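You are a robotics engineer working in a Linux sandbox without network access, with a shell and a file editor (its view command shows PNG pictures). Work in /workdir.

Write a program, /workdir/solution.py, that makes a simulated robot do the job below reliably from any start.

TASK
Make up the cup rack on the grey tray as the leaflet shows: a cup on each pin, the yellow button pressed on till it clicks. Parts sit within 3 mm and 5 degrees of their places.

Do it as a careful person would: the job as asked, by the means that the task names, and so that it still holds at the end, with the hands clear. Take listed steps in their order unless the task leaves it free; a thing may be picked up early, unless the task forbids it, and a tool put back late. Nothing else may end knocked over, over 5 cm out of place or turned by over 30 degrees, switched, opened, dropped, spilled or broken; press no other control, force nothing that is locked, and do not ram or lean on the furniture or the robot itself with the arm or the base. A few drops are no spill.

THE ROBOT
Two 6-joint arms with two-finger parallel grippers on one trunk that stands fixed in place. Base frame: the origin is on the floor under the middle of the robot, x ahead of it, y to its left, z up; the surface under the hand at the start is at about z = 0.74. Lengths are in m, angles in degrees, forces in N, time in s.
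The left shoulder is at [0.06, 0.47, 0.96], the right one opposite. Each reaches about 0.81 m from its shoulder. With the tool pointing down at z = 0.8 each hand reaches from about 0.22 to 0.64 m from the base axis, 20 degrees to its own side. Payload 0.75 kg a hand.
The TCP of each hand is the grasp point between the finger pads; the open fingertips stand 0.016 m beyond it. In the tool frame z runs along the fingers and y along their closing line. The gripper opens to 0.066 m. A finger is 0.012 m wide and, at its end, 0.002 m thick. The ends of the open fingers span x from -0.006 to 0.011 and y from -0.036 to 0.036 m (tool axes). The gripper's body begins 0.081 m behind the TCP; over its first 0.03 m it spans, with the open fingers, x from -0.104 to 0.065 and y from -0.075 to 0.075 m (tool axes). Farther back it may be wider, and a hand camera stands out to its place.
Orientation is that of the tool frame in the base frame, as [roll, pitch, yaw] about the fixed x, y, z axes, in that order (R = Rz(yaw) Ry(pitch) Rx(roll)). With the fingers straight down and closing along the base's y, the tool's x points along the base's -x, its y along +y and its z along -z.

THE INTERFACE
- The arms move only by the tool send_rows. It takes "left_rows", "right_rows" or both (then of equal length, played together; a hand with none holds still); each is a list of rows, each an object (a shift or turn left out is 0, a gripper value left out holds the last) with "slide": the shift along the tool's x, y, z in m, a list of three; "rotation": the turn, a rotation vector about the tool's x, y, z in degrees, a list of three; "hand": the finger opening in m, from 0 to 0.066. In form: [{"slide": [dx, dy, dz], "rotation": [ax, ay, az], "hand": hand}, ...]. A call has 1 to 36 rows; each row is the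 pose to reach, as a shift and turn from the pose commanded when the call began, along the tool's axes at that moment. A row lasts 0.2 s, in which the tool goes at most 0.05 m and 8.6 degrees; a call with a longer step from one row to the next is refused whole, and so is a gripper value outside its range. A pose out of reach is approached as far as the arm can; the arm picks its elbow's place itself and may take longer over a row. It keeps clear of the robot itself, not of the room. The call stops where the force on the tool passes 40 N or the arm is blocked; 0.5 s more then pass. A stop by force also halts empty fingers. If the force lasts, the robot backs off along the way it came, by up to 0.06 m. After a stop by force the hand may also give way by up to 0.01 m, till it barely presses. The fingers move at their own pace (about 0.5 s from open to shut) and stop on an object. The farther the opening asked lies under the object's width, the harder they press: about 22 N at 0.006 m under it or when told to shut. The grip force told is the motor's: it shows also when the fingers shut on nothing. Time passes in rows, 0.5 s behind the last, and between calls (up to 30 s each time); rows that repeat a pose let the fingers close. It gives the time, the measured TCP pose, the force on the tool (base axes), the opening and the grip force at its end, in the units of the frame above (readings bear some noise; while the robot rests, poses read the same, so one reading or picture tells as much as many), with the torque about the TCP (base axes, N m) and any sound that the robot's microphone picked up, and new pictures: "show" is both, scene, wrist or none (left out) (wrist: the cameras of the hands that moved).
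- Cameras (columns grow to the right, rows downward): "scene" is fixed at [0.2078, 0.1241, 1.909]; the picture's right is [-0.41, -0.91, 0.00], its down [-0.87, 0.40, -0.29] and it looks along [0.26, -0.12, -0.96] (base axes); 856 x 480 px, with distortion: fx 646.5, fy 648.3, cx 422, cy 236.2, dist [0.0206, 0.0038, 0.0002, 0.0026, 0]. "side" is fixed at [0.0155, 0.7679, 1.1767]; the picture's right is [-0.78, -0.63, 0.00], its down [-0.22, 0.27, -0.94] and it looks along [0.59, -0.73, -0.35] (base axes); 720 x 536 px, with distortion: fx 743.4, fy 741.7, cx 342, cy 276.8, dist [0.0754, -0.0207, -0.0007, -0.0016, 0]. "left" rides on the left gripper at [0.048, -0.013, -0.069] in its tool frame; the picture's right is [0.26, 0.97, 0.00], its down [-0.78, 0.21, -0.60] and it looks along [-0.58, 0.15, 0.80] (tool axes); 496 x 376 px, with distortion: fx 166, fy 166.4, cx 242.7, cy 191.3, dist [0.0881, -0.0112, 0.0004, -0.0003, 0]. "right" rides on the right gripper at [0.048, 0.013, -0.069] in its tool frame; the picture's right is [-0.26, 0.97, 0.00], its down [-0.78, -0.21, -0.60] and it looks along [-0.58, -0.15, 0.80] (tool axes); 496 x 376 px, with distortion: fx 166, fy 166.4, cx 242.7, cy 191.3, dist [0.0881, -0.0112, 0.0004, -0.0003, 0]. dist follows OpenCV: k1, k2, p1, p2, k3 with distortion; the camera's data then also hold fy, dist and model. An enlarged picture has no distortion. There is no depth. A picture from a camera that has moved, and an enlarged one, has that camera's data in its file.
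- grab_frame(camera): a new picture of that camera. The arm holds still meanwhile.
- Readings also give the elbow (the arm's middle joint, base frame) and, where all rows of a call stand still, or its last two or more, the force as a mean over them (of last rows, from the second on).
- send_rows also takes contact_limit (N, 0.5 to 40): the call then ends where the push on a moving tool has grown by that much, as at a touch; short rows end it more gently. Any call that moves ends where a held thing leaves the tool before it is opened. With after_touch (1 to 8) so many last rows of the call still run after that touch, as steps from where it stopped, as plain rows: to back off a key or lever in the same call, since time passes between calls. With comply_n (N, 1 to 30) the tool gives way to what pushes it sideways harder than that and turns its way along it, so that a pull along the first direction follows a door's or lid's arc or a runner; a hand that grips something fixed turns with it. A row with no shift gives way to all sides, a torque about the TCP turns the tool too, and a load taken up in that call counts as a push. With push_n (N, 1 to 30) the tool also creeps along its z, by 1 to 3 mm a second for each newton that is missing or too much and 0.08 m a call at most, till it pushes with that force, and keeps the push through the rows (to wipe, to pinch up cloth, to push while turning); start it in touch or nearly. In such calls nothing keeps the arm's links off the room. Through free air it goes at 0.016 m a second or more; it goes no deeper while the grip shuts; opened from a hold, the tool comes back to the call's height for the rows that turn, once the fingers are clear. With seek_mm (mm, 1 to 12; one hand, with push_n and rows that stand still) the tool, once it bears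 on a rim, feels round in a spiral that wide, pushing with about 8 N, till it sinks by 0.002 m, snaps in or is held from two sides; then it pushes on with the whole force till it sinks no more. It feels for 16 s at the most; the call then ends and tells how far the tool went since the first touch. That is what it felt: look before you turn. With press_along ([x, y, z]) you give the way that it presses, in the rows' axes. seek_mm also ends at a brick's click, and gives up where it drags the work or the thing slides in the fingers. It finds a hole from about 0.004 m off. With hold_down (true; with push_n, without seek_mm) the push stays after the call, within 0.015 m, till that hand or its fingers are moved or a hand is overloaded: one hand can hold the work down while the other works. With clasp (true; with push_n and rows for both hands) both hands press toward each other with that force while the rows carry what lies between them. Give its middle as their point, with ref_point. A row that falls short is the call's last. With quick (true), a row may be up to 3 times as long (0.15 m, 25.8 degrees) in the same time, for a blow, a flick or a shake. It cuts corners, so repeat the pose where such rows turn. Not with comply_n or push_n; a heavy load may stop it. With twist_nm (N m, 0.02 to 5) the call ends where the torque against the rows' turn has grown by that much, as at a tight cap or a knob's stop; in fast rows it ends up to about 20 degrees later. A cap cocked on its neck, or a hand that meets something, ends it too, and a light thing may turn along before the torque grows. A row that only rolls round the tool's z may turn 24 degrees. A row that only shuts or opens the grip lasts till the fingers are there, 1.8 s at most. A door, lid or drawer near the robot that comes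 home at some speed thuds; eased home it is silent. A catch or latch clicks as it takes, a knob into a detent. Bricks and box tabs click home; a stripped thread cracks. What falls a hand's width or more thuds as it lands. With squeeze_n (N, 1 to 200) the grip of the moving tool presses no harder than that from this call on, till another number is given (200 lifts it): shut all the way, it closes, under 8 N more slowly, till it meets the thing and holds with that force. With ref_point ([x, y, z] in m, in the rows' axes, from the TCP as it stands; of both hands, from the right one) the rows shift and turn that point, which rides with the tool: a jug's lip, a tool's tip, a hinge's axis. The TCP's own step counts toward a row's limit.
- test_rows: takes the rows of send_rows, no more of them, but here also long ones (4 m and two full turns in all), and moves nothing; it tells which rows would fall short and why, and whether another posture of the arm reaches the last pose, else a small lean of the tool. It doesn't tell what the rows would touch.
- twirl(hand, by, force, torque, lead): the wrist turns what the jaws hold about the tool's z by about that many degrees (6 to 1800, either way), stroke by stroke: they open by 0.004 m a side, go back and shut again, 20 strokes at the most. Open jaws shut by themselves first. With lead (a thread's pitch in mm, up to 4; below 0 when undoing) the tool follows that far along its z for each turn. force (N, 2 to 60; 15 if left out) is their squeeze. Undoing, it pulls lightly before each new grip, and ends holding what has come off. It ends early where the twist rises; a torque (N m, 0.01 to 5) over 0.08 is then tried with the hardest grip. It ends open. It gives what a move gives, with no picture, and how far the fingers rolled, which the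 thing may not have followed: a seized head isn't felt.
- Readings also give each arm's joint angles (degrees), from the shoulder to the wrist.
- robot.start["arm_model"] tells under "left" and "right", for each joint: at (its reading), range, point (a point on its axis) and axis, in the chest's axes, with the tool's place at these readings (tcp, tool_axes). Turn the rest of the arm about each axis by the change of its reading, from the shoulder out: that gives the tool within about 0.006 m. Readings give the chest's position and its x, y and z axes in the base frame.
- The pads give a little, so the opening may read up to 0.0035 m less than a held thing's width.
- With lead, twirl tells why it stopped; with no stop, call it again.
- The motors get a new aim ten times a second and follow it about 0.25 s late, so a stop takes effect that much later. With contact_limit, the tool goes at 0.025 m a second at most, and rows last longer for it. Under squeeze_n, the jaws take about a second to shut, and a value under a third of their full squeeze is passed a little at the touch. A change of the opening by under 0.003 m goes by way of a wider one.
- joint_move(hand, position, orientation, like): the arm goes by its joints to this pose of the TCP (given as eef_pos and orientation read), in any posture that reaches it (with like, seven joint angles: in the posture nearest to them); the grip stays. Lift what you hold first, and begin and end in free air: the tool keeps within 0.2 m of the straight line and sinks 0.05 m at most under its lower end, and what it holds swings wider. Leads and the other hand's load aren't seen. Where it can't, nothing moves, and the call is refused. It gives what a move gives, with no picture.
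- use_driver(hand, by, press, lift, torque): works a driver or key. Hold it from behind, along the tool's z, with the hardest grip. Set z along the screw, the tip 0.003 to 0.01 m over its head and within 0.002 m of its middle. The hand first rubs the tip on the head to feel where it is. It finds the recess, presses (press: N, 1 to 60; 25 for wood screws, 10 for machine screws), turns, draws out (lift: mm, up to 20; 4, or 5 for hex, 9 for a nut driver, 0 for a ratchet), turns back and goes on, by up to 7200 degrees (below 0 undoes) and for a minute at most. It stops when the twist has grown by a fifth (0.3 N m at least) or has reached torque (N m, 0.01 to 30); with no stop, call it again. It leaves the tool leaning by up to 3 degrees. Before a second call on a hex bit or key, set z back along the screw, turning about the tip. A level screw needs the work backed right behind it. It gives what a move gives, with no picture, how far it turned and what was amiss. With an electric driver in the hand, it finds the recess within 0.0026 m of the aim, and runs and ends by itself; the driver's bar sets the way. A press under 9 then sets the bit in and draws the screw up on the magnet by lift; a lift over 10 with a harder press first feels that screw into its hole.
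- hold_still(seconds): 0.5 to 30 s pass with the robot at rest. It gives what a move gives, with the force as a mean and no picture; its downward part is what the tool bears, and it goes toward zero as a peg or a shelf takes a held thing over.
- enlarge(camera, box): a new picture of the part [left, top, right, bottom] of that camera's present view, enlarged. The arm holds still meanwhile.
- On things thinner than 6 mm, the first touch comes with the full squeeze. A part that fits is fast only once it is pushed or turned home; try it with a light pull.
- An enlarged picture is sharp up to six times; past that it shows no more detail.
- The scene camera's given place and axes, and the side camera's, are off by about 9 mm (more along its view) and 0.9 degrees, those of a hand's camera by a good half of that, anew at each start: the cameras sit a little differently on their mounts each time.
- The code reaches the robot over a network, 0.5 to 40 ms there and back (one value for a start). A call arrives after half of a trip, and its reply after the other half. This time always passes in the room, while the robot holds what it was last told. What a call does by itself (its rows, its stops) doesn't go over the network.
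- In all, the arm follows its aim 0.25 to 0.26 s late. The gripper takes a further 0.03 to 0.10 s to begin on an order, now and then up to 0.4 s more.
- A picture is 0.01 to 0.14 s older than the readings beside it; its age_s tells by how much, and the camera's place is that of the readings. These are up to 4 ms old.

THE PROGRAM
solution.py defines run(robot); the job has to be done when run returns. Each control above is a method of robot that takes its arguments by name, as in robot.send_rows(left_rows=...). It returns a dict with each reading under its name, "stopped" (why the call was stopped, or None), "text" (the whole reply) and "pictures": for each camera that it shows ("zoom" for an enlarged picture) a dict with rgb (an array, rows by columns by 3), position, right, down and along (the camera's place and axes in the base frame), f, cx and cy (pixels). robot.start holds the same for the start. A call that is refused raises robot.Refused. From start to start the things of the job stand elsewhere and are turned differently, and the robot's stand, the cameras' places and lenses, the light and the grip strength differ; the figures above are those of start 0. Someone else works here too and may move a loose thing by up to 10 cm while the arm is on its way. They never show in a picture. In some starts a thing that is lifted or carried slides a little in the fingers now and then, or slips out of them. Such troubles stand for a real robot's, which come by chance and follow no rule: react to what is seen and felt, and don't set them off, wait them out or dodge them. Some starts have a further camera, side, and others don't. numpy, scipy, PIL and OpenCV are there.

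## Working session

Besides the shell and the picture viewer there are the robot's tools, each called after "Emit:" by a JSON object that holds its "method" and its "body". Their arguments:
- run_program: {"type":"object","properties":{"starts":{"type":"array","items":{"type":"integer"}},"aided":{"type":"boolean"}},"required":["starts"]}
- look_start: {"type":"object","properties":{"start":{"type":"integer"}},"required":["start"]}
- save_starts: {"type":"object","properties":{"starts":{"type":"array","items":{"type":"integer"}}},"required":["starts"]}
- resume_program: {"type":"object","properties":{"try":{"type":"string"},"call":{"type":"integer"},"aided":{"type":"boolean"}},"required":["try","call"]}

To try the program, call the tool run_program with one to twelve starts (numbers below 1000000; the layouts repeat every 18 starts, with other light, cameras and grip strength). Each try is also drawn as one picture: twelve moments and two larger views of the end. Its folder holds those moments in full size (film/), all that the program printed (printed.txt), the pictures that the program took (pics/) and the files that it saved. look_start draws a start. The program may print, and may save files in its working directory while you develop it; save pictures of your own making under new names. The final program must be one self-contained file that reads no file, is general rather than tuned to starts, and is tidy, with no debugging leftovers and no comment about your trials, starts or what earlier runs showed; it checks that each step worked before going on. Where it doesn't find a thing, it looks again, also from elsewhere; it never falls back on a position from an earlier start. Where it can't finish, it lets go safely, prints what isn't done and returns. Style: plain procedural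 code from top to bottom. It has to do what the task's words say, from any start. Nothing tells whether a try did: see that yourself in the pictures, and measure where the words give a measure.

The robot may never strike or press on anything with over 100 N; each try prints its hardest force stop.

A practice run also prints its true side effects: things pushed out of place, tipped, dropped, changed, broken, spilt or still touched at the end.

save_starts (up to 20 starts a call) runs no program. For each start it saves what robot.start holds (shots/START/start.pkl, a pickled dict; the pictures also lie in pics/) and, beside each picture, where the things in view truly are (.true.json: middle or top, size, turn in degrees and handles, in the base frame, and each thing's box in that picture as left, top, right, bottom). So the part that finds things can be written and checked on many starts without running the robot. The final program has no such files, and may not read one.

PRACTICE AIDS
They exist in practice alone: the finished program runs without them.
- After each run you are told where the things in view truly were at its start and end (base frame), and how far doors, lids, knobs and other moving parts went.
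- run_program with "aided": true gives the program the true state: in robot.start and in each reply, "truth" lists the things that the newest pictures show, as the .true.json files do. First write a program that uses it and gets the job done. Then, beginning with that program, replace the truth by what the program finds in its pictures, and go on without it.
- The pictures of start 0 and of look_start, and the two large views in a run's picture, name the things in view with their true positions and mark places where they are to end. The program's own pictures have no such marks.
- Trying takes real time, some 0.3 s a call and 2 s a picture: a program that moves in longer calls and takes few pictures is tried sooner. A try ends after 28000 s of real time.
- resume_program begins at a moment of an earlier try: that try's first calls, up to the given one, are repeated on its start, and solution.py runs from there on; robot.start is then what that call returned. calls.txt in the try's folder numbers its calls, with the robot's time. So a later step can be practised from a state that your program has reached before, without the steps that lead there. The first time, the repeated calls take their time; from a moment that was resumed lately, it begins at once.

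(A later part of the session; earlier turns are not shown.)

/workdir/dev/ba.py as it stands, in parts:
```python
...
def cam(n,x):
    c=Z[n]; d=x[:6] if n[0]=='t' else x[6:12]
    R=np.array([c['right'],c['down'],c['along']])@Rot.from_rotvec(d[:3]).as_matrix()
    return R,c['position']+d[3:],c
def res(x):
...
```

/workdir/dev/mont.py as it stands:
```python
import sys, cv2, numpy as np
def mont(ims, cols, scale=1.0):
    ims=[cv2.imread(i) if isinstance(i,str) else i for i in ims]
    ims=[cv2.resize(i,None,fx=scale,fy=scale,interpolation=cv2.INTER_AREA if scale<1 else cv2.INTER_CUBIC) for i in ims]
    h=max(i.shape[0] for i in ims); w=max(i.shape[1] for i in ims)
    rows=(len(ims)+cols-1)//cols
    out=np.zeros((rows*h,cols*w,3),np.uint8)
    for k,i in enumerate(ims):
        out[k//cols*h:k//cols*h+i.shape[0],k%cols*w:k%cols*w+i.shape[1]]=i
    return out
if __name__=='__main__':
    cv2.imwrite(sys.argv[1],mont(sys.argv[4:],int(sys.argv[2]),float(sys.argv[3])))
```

View /workdir/dev/a.png

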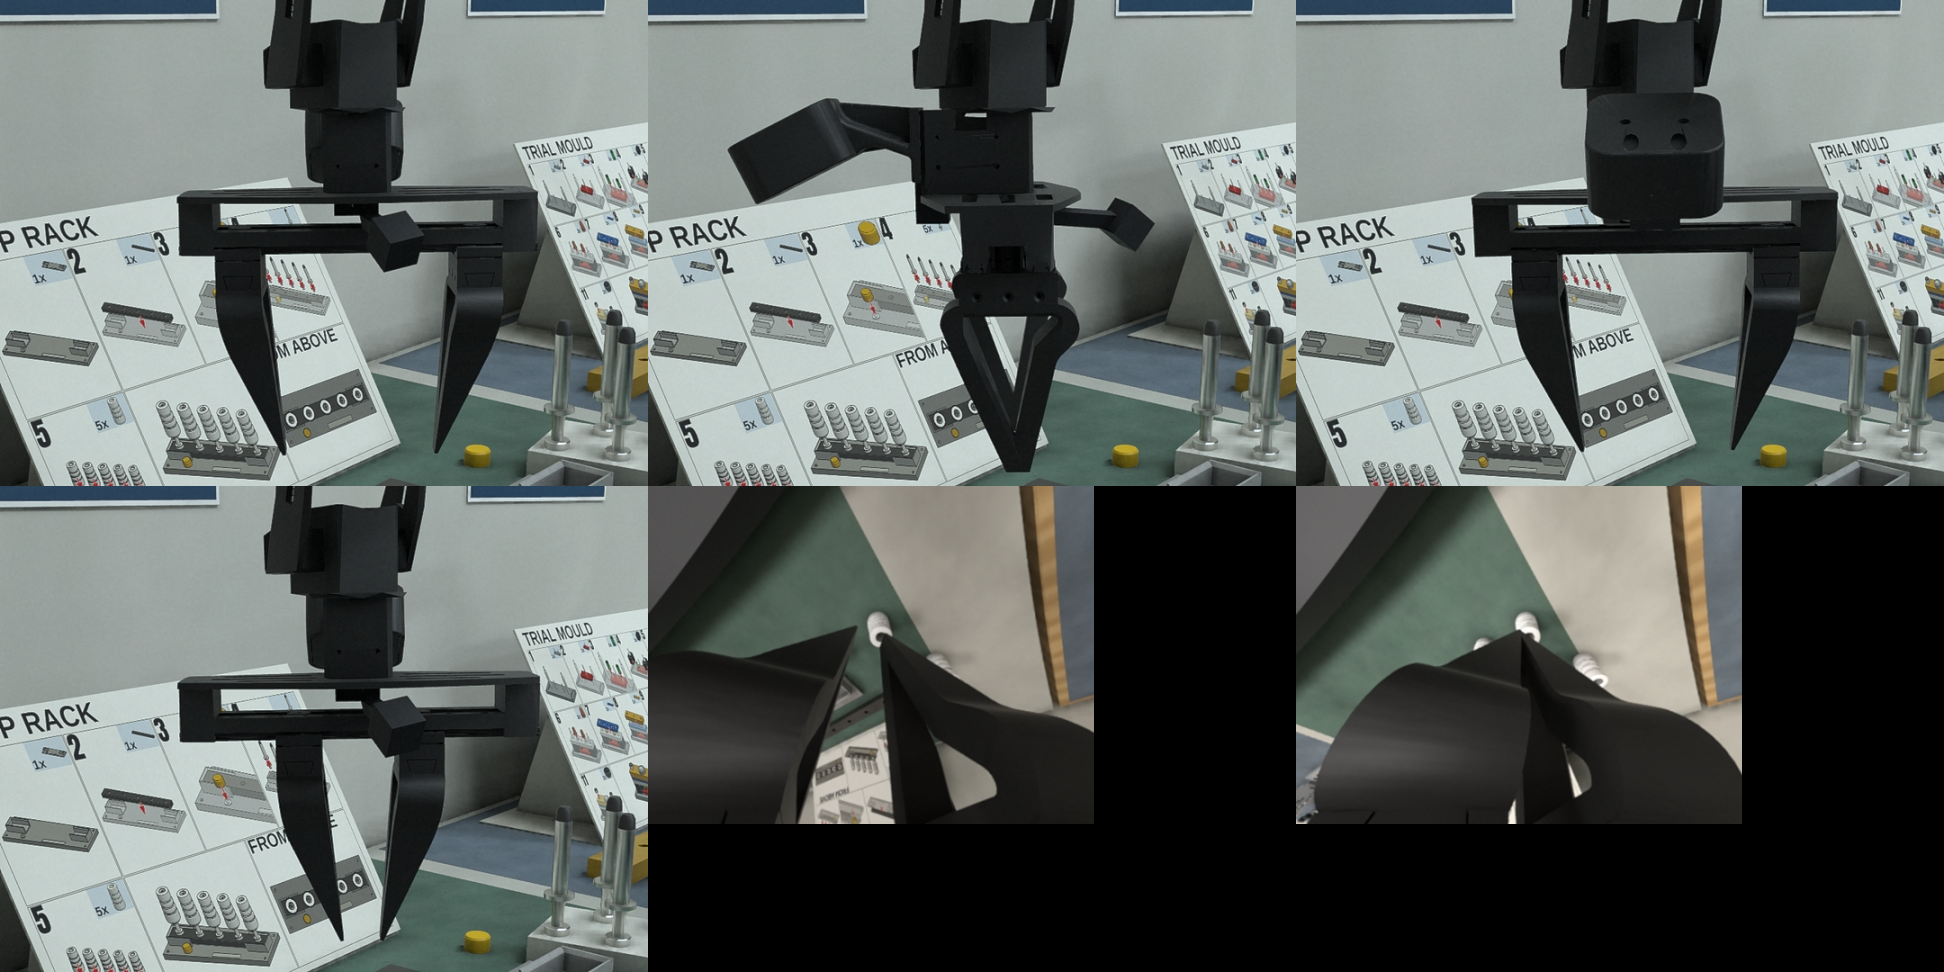

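```bash
cd /workdir; mkdir -p src; cat > src/a_geometry.py <<'E'
"""Makes up the cup rack: bar into the tray, button onto its stud, five pins, five cups.

Every part is found by fitting the edges of its shape to the pictures. Lengths are in metres
and angles in degrees, but the shapes of the parts are written down in millimetres.
"""
import cv2
import numpy as np
from scipy.spatial import ConvexHull
from scipy.spatial.transform import Rotation

MM = 0.001
TABLE = 0.74
UP = np.array([0.0, 0.0, 1.0])
HANDS = ("left", "right")


# ---------------------------------------------------------------- poses

def pose(place=(0, 0, 0), axes=None):
    out = np.eye(4)
    out[:3, 3] = place
    if axes is not None:
        out[:3, :3] = axes
    return out


def turn(order, *angles):
    return Rotation.from_euler(order, angles if len(order) > 1 else angles[0], degrees=True).as_matrix()


def inverse(frame):
    return pose(-frame[:3, :3].T @ frame[:3, 3], frame[:3, :3].T)


def carry(frame, points):
    return np.asarray(points) @ frame[:3, :3].T + frame[:3, 3]


def shifted(frame, shift):
    return pose(frame[:3, 3] + shift, frame[:3, :3])


def raised(frame, height):
    return shifted(frame, height * UP)


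def twist(step):
    """The pose for a shift and a rotation vector in radians."""
    return pose(step[:3], Rotation.from_rotvec(step[3:]).as_matrix())


def untwist(frame):
    return np.r_[frame[:3, 3], Rotation.from_matrix(frame[:3, :3]).as_rotvec()]


def length(vectors):
    return np.linalg.norm(vectors, axis=-1)


def unit(vectors):
    return vectors / (length(vectors)[..., None] + 1e-12)


def tilt(frame):
    return np.degrees(np.arccos(np.clip(frame[2, 2], -1, 1)))


def heading(vector):
    return np.degrees(np.arctan2(vector[1], vector[0]))


def wrapped(angle):
    return (angle + 180) % 360 - 180


E
cat > src/b_shapes.py <<'E'
# ---------------------------------------------------------------- shapes
# A shape has solids (convex, they hide things and are kept clear of) and edges. A row of the
# edges holds: point, direction, the normals of the two faces that meet there, the direction
# of the brighter side (zero where that depends on the light), weight and sample spacing.

def solid(corners):
    corners = np.asarray(corners, float) * MM
    hull = ConvexHull(corners)
    middle = (corners.min(0) + corners.max(0)) / 2
    return {"planes": np.unique(hull.equations.round(6), axis=0), "corners": corners[hull.vertices],
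            "middle": middle, "radius": length(corners - middle).max()}


def box(xs, ys, zs):
    return solid([(x, y, z) for x in xs for y in ys for z in zs])


def ring(count):
    angles = (np.arange(count) + 0.5) * 2 * np.pi / count
    return np.c_[np.cos(angles), np.sin(angles), np.zeros(count)]


def drum(*profile):
    return solid(np.vstack([radius * ring(16) + z * UP for radius, z in profile]))


def edge_rows(points, *columns):
    count = len(points)
    return np.hstack([points] + [np.broadcast_to(column, (count, np.shape(column)[-1])) for column in columns])


def line(start, end, face, other=None, bright=(0, 0, 0), weight=1.0, spacing=3.0):
    start, end = np.array(start, float), np.array(end, float)
    count = max(2, round(length(end - start) / spacing))
    points = start + (np.arange(count)[:, None] + 0.5) / count * (end - start)
    return edge_rows(points * MM, unit(end - start), face, face if other is None else other, bright,
                     [weight], [length(end - start) / count * MM])


def circle(middle, radius, face=(0, 1), other=(0, 1), bright=(0, 0), weight=1.0, count=32):
    """A level circle; the faces and the brighter side are given as (outward, upward)."""
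    out = ring(count)
    return edge_rows((np.array(middle) + radius * out) * MM, np.cross(UP, out),
                     *[unit(a * out + b * UP) for a, b in (face, other, bright)],
                     [weight], [2 * np.pi * radius / count * MM])


def block_edges(half_x, half_y, height, contrast, foot_weight):
    rows = []
    for normal, along, reach, half in (((1, 0, 0), (0, 1, 0), half_x, half_y), ((0, 1, 0), (1, 0, 0), half_y, half_x)):
        for sign in (1, -1):
            out, run = sign * np.array(normal), half * np.array(along)
            top = out * reach + height * UP
            rows.append(line(top - run, top + run, UP, out))
            rows.append(line(out * reach - run, out * reach + run, out, bright=-contrast * (out - UP),
                             weight=foot_weight))
    for x in (1, -1):
        for y in (1, -1):
            rows.append(line((x * half_x, y * half_y, 0), (x * half_x, y * half_y, height), (x, 0, 0), (0, y, 0),
                             weight=0.5))
    return rows


def shape(solids, edges, flanks=(), contrast=0):
    """Flanks are the (radius, z, radius, z) of round faces, whose outlines depend on the view."""
    return {"solids": solids, "edges": np.vstack(edges) if edges else np.zeros((0, 17)),
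            "flanks": flanks, "contrast": contrast}


def tray_shape():
    solids = [box((-65, 65), (-185, 185), (0, 15.6))]
    edges = block_edges(64.5, 184.5, 15.5, 0, 0.15)
    edges = [rows * np.r_[np.ones(15), 0.5, 1] for rows in edges]
    label = [(-60, -80, 16.3), (-44.4, -80, 16.3), (-44.4, 20, 16.3), (-60, 20, 16.3)]
    for start, end in zip(label, label[1:] + label[:1]):
        edges.append(line(start, end, UP, bright=np.cross(UP, unit(np.subtract(end, start))), spacing=2))
    for y in (1, -1):
        solids.append(box((-26, 26), (y * 100, y * 176), (16, 20)))
        solids.append(solid([(x, y * b, z) for x in (-26, 26)
                             for b, z in ((176, 16), (176, 42), (174, 42), (171, 38), (171, 16))]))
        edges.append(line((-26, y * 176, 42), (26, y * 176, 42), UP, (0, y, 0), spacing=2))
        for x in (1, -1):
            solids.append(solid([(x * a, y * b, z) for b in (100, 171)
                                 for a, z in ((26, 16), (26, 42), (24, 42), (21, 38), (21, 16))]))
            edges.append(line((x * 26, y * 100, 42), (x * 26, y * 171, 42), UP, (x, 0, 0), spacing=2))
            edges.append(line((x * 21, y * 100, 38), (x * 21, y * 171, 38), (-x, 0, 0), bright=UP, weight=0.5))
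            for b in (100, 176):
                edges.append(line((x * 26, y * b, 17), (x * 26, y * b, 41), (x, 0, 0), (0, y * np.sign(b - 150), 0),
                                  spacing=2))
            edges.append(circle((x * 52.5, y * 172.5, 16.8), 1.7, bright=(1, 0), weight=2, count=8))
    edges.append(circle((*STUD, 18), 9, weight=0.5))
    return shape(solids, edges)


def bar_shape():
    holes = [circle((0, y, 18), 6.4, bright=(1, 0)) for y in HOLES]
    return shape([box((-20, 20), (-170, 170), (0, 18))], block_edges(20, 170, 18, -1, 0.15) + holes)


def block_shape():
    return shape([box((-56, 56), (-85, 85), (0, 30))], block_edges(56, 85, 30, 1, 0.15))


def pin_shape():
    solids = [drum((6, 0), (6, 54)), drum((12.5, 17), (12.5, 23), (11.5, 24)), drum((15, 54), (15, 58)),
              drum((8, 58), (8, 131), (7, 139), (4.8, 143))]
    edges = [circle((0, 0, 131), 8, (1, 0), (1, 0), (0, -1), weight=2),
             circle((0, 0, 143), 4.8, (0, 1), (1, 0.55), count=16),
             circle((0, 0, 58), 15, (0, 1), (1, 0), count=48), circle((0, 0, 54), 15, (1, 0), (0, -1), count=48),
             circle((0, 0, 17), 12.5, (1, 0), (0, -1), count=40)]
    flanks = [(8, 60, 8, 130), (8, 131, 7, 139), (7, 139, 4.8, 143), (6, 26, 6, 46), (12.5, 17, 12.5, 23),
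              (15, 54, 15, 58)]
    return shape(solids, edges, flanks)


def cup_shape():
    bands = [(20.1, 68.5, 19.9, 88), (21, 50, 20.6, 61), (21.7, 32.5, 21.4, 43), (22.9, 4, 22.6, 25)]
    solids = [drum((19.8, 88), (22.5, 4), (21, 0))]
    edges = [circle((0, 0, 88), 19.9, (0, 1), (1, 0), (-1, 1), count=48),
             circle((0, 0, 87.5), 9.9, bright=(1, 0), count=24)]
    return shape(solids, edges, bands, contrast=1)


def button_shape():
    return shape([drum((13, 0), (13, 14), (11.5, 16))],
                 [circle((0, 0, 0), 13, (1, 0), (1, 0), (-1, 1), count=40)],
                 [(13, 0, 13, 14)], contrast=1)


def finger_shape(side):
    """One finger, about the middle of its pad's plane, in the tool's axes."""
    def tip(x, inner, outer, z):
        return [(a, side * b, z) for a in (-x, x) for b in (inner, outer)]
    return shape([solid(tip(6, 0, 2, 16) + tip(29, 6, 29, -48)), solid(tip(29, 6, 29, -48) + tip(22, 8, 29, -80))], [])


def palm_shape(side):
    return shape([box((-21, 21), (-78, 78), (-110, -79)), box((-32, 32), (-78, 78), (-112, -102)),
                  box((-42, 22), (-25, 25), (-215, -110)), box((-125, -40), (-30, 30), (-152, -103)),
                  box((20, 68), (-13 * side - 13, -13 * side + 13), (-101, -75))], [])


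HOLES = (-140, -70, 0, 70, 140)
STUD = (-46.2, 105)
SHAPES = {"tray": tray_shape(), "bar": bar_shape(), "block": block_shape(), "pin": pin_shape(),
          "cup": cup_shape(), "button": button_shape(), "finger+": finger_shape(1), "finger-": finger_shape(-1),
          "left": palm_shape(1), "right": palm_shape(-1)}


E
cat > src/c_fit.py <<'E'
# ---------------------------------------------------------------- fitting shapes to pictures
# BODIES holds everything that has a pose: parts, hands, fingers and cameras. A body's pose
# is given in the frame of its parent, or in the room's if it has none.

BODIES = {}


def add_body(name, kind, frame, parent=None):
    BODIES[name] = {"kind": kind, "pose": frame, "parent": parent}


def lineage(name):
    return [] if name is None else [name] + lineage(BODIES[name]["parent"])


def where(name):
    body = BODIES[name]
    return body["pose"] if body["parent"] is None else where(body["parent"]) @ body["pose"]


def named(kind):
    return [name for name, body in BODIES.items() if body["kind"] == kind]


def camera_pose(picture):
    left, _, right = np.linalg.svd(np.c_[picture["right"], picture["down"], picture["along"]])
    return pose(picture["position"], left @ right)


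def make_view(picture, camera):
    """A picture made ready for fitting; camera names the body that took it."""
    image = cv2.GaussianBlur(picture["rgb"].astype(np.float32), (0, 0), 0.7)
    image *= 110 / max(np.percentile(image, 80), 25)
    return {"image": image, "camera": camera, "size": np.array(image.shape[1::-1]),
            "f": np.array([picture["f"], picture.get("fy", picture["f"])]),
            "centre": np.array([picture["cx"], picture["cy"]]), "dist": picture.get("dist", np.zeros(5))}


def project(view, points):
    """Pixels of points given in the camera's frame; far outside for those that it cannot see."""
    flat = points[..., :2] / np.maximum(points[..., 2:], 1e-4)
    x, y = flat[..., 0], flat[..., 1]
    r2 = np.minimum(x * x + y * y, 4.0)
    k1, k2, p1, p2, k3 = view["dist"]
    bent = flat * (1 + r2 * (k1 + r2 * (k2 + r2 * k3)))[..., None]
    bent += np.stack([2 * p1 * x * y + p2 * (r2 + 2 * x * x), p1 * (r2 + 2 * y * y) + 2 * p2 * x * y], -1) \
        * (r2 < 4.0)[..., None]
    return np.clip(bent * view["f"] + view["centre"], -9999, 9999)


def in_picture(view, pixels, border=3):
    return ((pixels > border) & (pixels < view["size"] - 1 - border)).all(-1)


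def colours(image, pixels):
    flat = pixels.reshape(-1, 2).astype(np.float32)
    flat = np.vstack([flat, np.zeros((-len(flat) % 512, 2), np.float32)]).reshape(-1, 512, 2)
    found = cv2.remap(image, flat, None, cv2.INTER_LINEAR, borderMode=cv2.BORDER_REPLICATE)
    return found.reshape(-1, *image.shape[2:])[:pixels.size // 2].reshape(pixels.shape[:-1] + image.shape[2:])


def edges_seen_from(kind, eye):
    """The edges of a shape that face an eye, outlines included, in the shape's frame."""
    form = SHAPES[kind]
    rows = [form["edges"]]
    reach = max(length(eye[:2]), 1e-6)
    for r0, z0, r1, z1 in form["flanks"]:
        slope = (r0 - r1) / (z1 - z0)
        cosine = (r0 * MM - slope * (eye[2] - z0 * MM)) / reach
        if abs(cosine) < 0.95:
            for sign in (1, -1):
                angle = np.arctan2(eye[1], eye[0]) + sign * np.arccos(cosine)
                out = np.array([np.cos(angle), np.sin(angle), 0])
                rows.append(line(r0 * out + z0 * UP, r1 * out + z1 * UP, unit(eye), bright=-form["contrast"] * out,
                                 spacing=2))
    rows = np.vstack(rows)
    toward = unit(eye - rows[:, :3])
    return rows[np.maximum((toward * rows[:, 6:9]).sum(1), (toward * rows[:, 9:12]).sum(1)) > 0.08]


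def hidden(eye, points, owner):
    """Which points of the room lie behind some body, or within a hair of the outline of another."""
    out = np.zeros(len(points), bool)
    for name, body in BODIES.items():
        if body["kind"] not in SHAPES:
            continue
        into = inverse(where(name))
        start = carry(into, eye)
        rays = carry(into, points) - start
        span = length(rays)
        grow = -0.4 * MM if name == owner else 1.5 * MM if name[:4] in ("left", "righ") else 0.3 * MM
        short = 1 - (0 if name == owner else 2.5 * MM) / span
        for part in SHAPES[body["kind"]]["solids"]:
            along = np.clip(rays @ (part["middle"] - start) / span ** 2, 0, 1)
            near = np.flatnonzero(~out & (length(start + along[:, None] * rays - part["middle"])
                                          < part["radius"] + 2 * MM))
            if len(near) == 0:
                continue
            planes = part["planes"]
            rate = rays[near] @ planes[:, :3].T
            rate[rate == 0] = 1e-12
            cross = (grow - planes[:, 3] - planes[:, :3] @ start) / rate
            enter = np.where(rate < 0, cross, 0).max(1)
            leave = np.where(rate > 0, cross, 1).min(1)
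            out[near] = enter < np.minimum(leave, short[near])
    return out


def samples(view, name):
    """The edge rows of a body that a view should show, thinned to one in about three pixels."""
    frame, camera = where(name), where(view["camera"])
    rows = edges_seen_from(BODIES[name]["kind"], carry(inverse(frame), camera[:3, 3]))
    into = inverse(camera) @ frame
    pixels = project(view, carry(into, rows[:, :3]))
    apart = length(project(view, carry(into, rows[:, :3] + rows[:, 3:6] * rows[:, 16:])) - pixels)
    stride = np.clip(np.floor(3 / (apart + 1e-6)), 1, 4)
    rows[:, 15] *= np.minimum(apart * stride / 3, 1.5)
    rows = rows[in_picture(view, pixels) & (np.arange(len(rows)) % stride == 0)]
    return rows[~hidden(camera[:3, 3], carry(frame, rows[:, :3]), name)]


def in_image(view, into, rows):
    """Camera points, pixels, unit normals and the side that should be brighter, for edge rows."""
    points = carry(into, rows[:, :3])
    pixels = project(view, points)
    along = unit(project(view, points + 2e-4 * rows[:, 3:6] @ into[:3, :3].T) - pixels)
    normals = np.c_[-along[:, 1], along[:, 0]]
    brighter = project(view, points + 2e-4 * rows[:, 12:15] @ into[:3, :3].T) - pixels
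    return points, pixels, normals, np.sign((brighter * normals).sum(1))


def find_edges(view, pixels, normals, signs, reach):
    """How far along each normal the likeliest edge lies, and how clear it is (0 to 1)."""
    count = int(np.ceil(reach * 1.5)) + 2
    steps = np.arange(-count, count + 1)
    along = np.c_[normals[:, 1], -normals[:, 0]]
    grid = pixels[:, None] + steps[:, None] * normals[:, None]
    profile = sum(colours(view["image"], grid + side * along[:, None]) for side in (-1, 0, 1)) / 3
    slope = (profile[:, 2:] - profile[:, :-2]) / 2
    strength = length(slope) / np.sqrt(3) * np.sqrt(60 / (profile[:, 1:-1].mean(2) + 10))
    inner = strength[:, 1:-1]
    peak = (inner >= strength[:, :-2]) & (inner > strength[:, 2:])
    peak &= slope[:, 1:-1].sum(2) * signs[:, None] >= 0
    clear = np.clip(inner - 0.7, 0, None)
    clear = peak * clear / (clear + 2.5)
    best = (clear * np.exp(-0.5 * (steps[2:-2] / reach) ** 2)).argmax(1)
    index = np.arange(len(best))
    before, at, after = (strength[index, best + k] for k in range(3))
    offset = steps[2:-2][best] + np.clip(0.5 * (before - after) / np.minimum(before - 2 * at + after, -1e-6), -1, 1)
    return offset, clear[index, best] * in_picture(view, pixels + offset[:, None] * normals, 2)


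def slack(shift, angle):
    """How far a pose may be off: shifts in mm and turns in degrees, one figure or one for each axis."""
    return np.r_[np.broadcast_to(shift, 3) * MM, np.radians(np.broadcast_to(angle, 3))] + 1e-6


def fit(views, names, free, reaches=(8, 5, 3, 2, 1.5), anchors=None):
    """Moves the free bodies, within their slack, till the edges of the named ones match the views.

    Gives for each named body the weight of its edges that should show and the share that was found.
    """
    anchors = {name: (anchors or {}).get(name, BODIES[name]["pose"]) for name in free}
    slot = {name: slice(6 * k, 6 * k + 6) for k, name in enumerate(free)}
    stiffness = np.concatenate([free[name] ** -2.0 for name in free]) if free else np.zeros(0)
    for number, reach in enumerate(reaches):
        if number in (0, 2):
            sets = [(view, name, samples(view, name)) for view in views for name in names]
            sets = [entry for entry in sets if len(entry[2])]
        found = []
        for view, name, rows in sets:
            _, pixels, normals, signs = in_image(view, inverse(where(view["camera"])) @ where(name), rows)
            offset, clear = find_edges(view, pixels, normals, signs, reach)
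            found.append((pixels + offset[:, None] * normals, normals, clear))
        for _ in range(3 if free else 0):
            hessian = np.diag(stiffness)
            gradient = stiffness * np.concatenate([untwist(inverse(anchors[n]) @ BODIES[n]["pose"]) for n in free])
            for (view, name, rows), (target, normals, clear) in zip(sets, found):
                camera = where(view["camera"])
                room = carry(where(name), rows[:, :3])
                points = carry(inverse(camera), room)
                error = ((project(view, points) - target) * normals).sum(1)
                pull = normals * view["f"] / points[:, 2:]
                pull = np.c_[pull, -(pull * points[:, :2]).sum(1) / points[:, 2]] @ camera[:3, :3].T
                jacobian = np.zeros((len(rows), len(stiffness)))
                for body in free:
                    sign = (body in lineage(name)) - (body in lineage(view["camera"]))
                    if sign:
                        frame = where(body)
                        jacobian[:, slot[body]] = sign * np.c_[pull @ frame[:3, :3],
                                                               np.cross(room - frame[:3, 3], pull) @ frame[:3, :3]]
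                weight = rows[:, 15] * clear / (1 + (error / (0.6 * reach)) ** 2) ** 2 / max(0.5 * reach, 1) ** 2
                hessian += jacobian.T @ (jacobian * weight[:, None])
                gradient += jacobian.T @ (weight * error)
            step = np.linalg.solve(hessian, -gradient)
            for name in free:
                BODIES[name]["pose"] = BODIES[name]["pose"] @ twist(step[slot[name]])
    totals = {name: np.zeros(2) for name in names}
    for (view, name, rows), (target, normals, clear) in zip(sets, found):
        pixels = project(view, carry(inverse(where(view["camera"])) @ where(name), rows[:, :3]))
        error = ((pixels - target) * normals).sum(1)
        totals[name] += rows[:, 15].sum(), rows[:, 15] @ (np.minimum(2 * clear, 1) * np.exp(-(error / 1.3) ** 2))
    return {name: (shown, matched / max(shown, 1e-6)) for name, (shown, matched) in totals.items()}


E
cat > dev/dbg.py <<'E'
import numpy as np, cv2, glob, pickle, sys, os
np.set_printoptions(precision=2,suppress=True,linewidth=200)
def load(upto='z'):
    g={'__name__':'sol'}
    for f in sorted(glob.glob('/workdir/src/*.py')):
        if os.path.basename(f)[0]<=upto: exec(compile(open(f).read(),f,'exec'),g)
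    return g
def overlay(g,view,names,s=2,reach=1.5,gain=1.5):
    im=np.clip(view['image'][:,:,::-1]*gain,0,255).astype('u1'); im=cv2.resize(im,None,fx=s,fy=s,interpolation=cv2.INTER_CUBIC)
    for n in names:
        rows=g['samples'](view,n)
        if not len(rows): continue
        _,px,nr,sg=g['in_image'](view,g['inverse'](g['where'](view['camera']))@g['where'](n),rows)
        off,cl=g['find_edges'](view,px,nr,sg,reach)
        for p,o,c in zip(px,off,cl):
            col=(0,255,0) if c>.2 and abs(o)<1 else (0,200,255) if c>.2 else (0,0,255)
            x,y=np.round((p+.5)*s-.5).astype(int); im[max(y,0):y+(2 if s>1 else 1),max(x,0):x+(2 if s>1 else 1)]=col
    return im
E
cat > dev/t1.py <<'E'
from dbg import *
from mont import mont
import json,time
g=load('c'); globals().update({k:v for k,v in g.items() if k!='__name__'})
def truth(s):
    BODIES.clear(); k=0
    for t in json.load(open(f'/workdir/shots/{s}/pics/000_scene.true.json'))['things']:
        kind={'rack bar':'bar','mandrel pin':'pin','trimmed cup':'cup','lot button':'button','grey set-up tray':'tray'}.get(t['name'])
        if kind:
            k+=1; add_body(kind+(str(k) if kind in('pin','cup') else ''),kind,pose([*t['centre'][:2],t['foot_top_z'][0]],turn('z',t['yaw']+90)))
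def hand(r,h):
    T=pose(r[h+'_eef_pos'],turn('xyz',*r[h+'_orientation'])); add_body(h,h,T); w=r[h+'_grip_width']/2
    add_body(h+'+','finger+',pose([0,w,0]),h); add_body(h+'-','finger-',pose([0,-w,0]),h); return T
if __name__=='__main__':
    truth(0); add_body('block','block',pose([.497,-.262,.74],turn('z',-79))); names=list(BODIES)
    Z=pickle.load(open('/workdir/runs/004_start0/z.pkl','rb'))
    add_body('scene',None,camera_pose(Z['t1'])); add_body('side',None,camera_pose(Z['s1']))
    Z0=pickle.load(open('/workdir/dev/z0.pkl','rb'))
    for c,k in(('scene','t1'),('side','s1')): BODIES[c]['pose']=pose(Z0[k]['p'],Z0[k]['R'].T)
    V={k:make_view(p,'scene' if k[0]=='t' else 'side') for k,p in Z.items()}
    free={'scene':slack(10,1),'side':slack(10,1),**{n:slack((1,1,0),(0,0,1)) for n in names if n!='tray'}}
    t=time.time(); print(fit(list(V.values()),names,free),time.time()-t)
    for n in names: print(n,where(n)[:3,3]*1e3,heading(where(n)[:3,0]))
    pickle.dump({n:BODIES[n] for n in names},open('/workdir/dev/w0.pkl','wb'))
    cv2.imwrite('/workdir/dev/a.png',mont([overlay(g,V[k],names,1.25) for k in('t1','s2','s4','s6')],2))
E
cd dev; python3 t1.py
```

```text
{'bar': (np.float64(1833.7269370992547), np.float64(0.9256420817981139)), 'pin2': (np.float64(396.78602092457584), np.float64(0.6033710371573181)), 'cup3': (np.float64(139.04641828831933), np.float64(0.58843696309761)), 'pin4': (np.float64(625.2242311372778), np.float64(0.6481321648471406)), 'cup5': (np.float64(237.0), np.float64(0.61233748008334)), 'pin6': (np.float64(365.69594158414293), np.float64(0.6540431813728326)), 'cup7': (np.float64(275.8484698145477), np.float64(0.6295959475586996)), 'pin8': (np.float64(251.1712868318379), np.float64(0.6468063560846561)), 'cup9': (np.float64(229.5), np.float64(0.3967384483758352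)), 'pin10': (np.float64(217.2851483984909), np.float64(0.6807980811406916)), 'cup11': (np.float64(167.96485598810617), np.float64(0.5896415718116998)), 'button': (np.float64(29.155004677377974), np.float64(0.5352788120997701)), 'tray': (np.float64(3001.9403001790624), np.float64(0.7949859868997678)), 'block': (np.float64(493.5912356298009), np.float64(0.6406814820622259))} 0.6778252124786377
bar [618.37  89.68 740.  ] 2.2936580172674947
pin2 [ 432.8  -243.99  753.  ] 10.998975902311996
cup3 [619.04 333.25 740.  ] 86.01626477948639
pin4 [ 491.81 -232.94  753.  ] 11.000091518823037
cup5 [391.93 235.89 740.  ] 87.03153754875116
pin6 [ 550.82 -221.95  753.  ] 11.001441281915614
cup7 [504.83 318.89 740.  ] -155.9198985291445
pin8 [ 473.27 -297.43  753.  ] 11.000365588379482
cup9 [400.49 347.4  740.  ] 104.10799887010012
pin10 [ 532.29 -286.32  753.  ] 11.000089662812341
cup11 [569.4  406.92 740.  ] -105.92197852507499
button [ 629.13 -202.54  740.  ] 87.99980442137532
tray [488.  10. 740.] 0.0
block [ 494.69 -266.43  740.  ] -79.29650385642691
```

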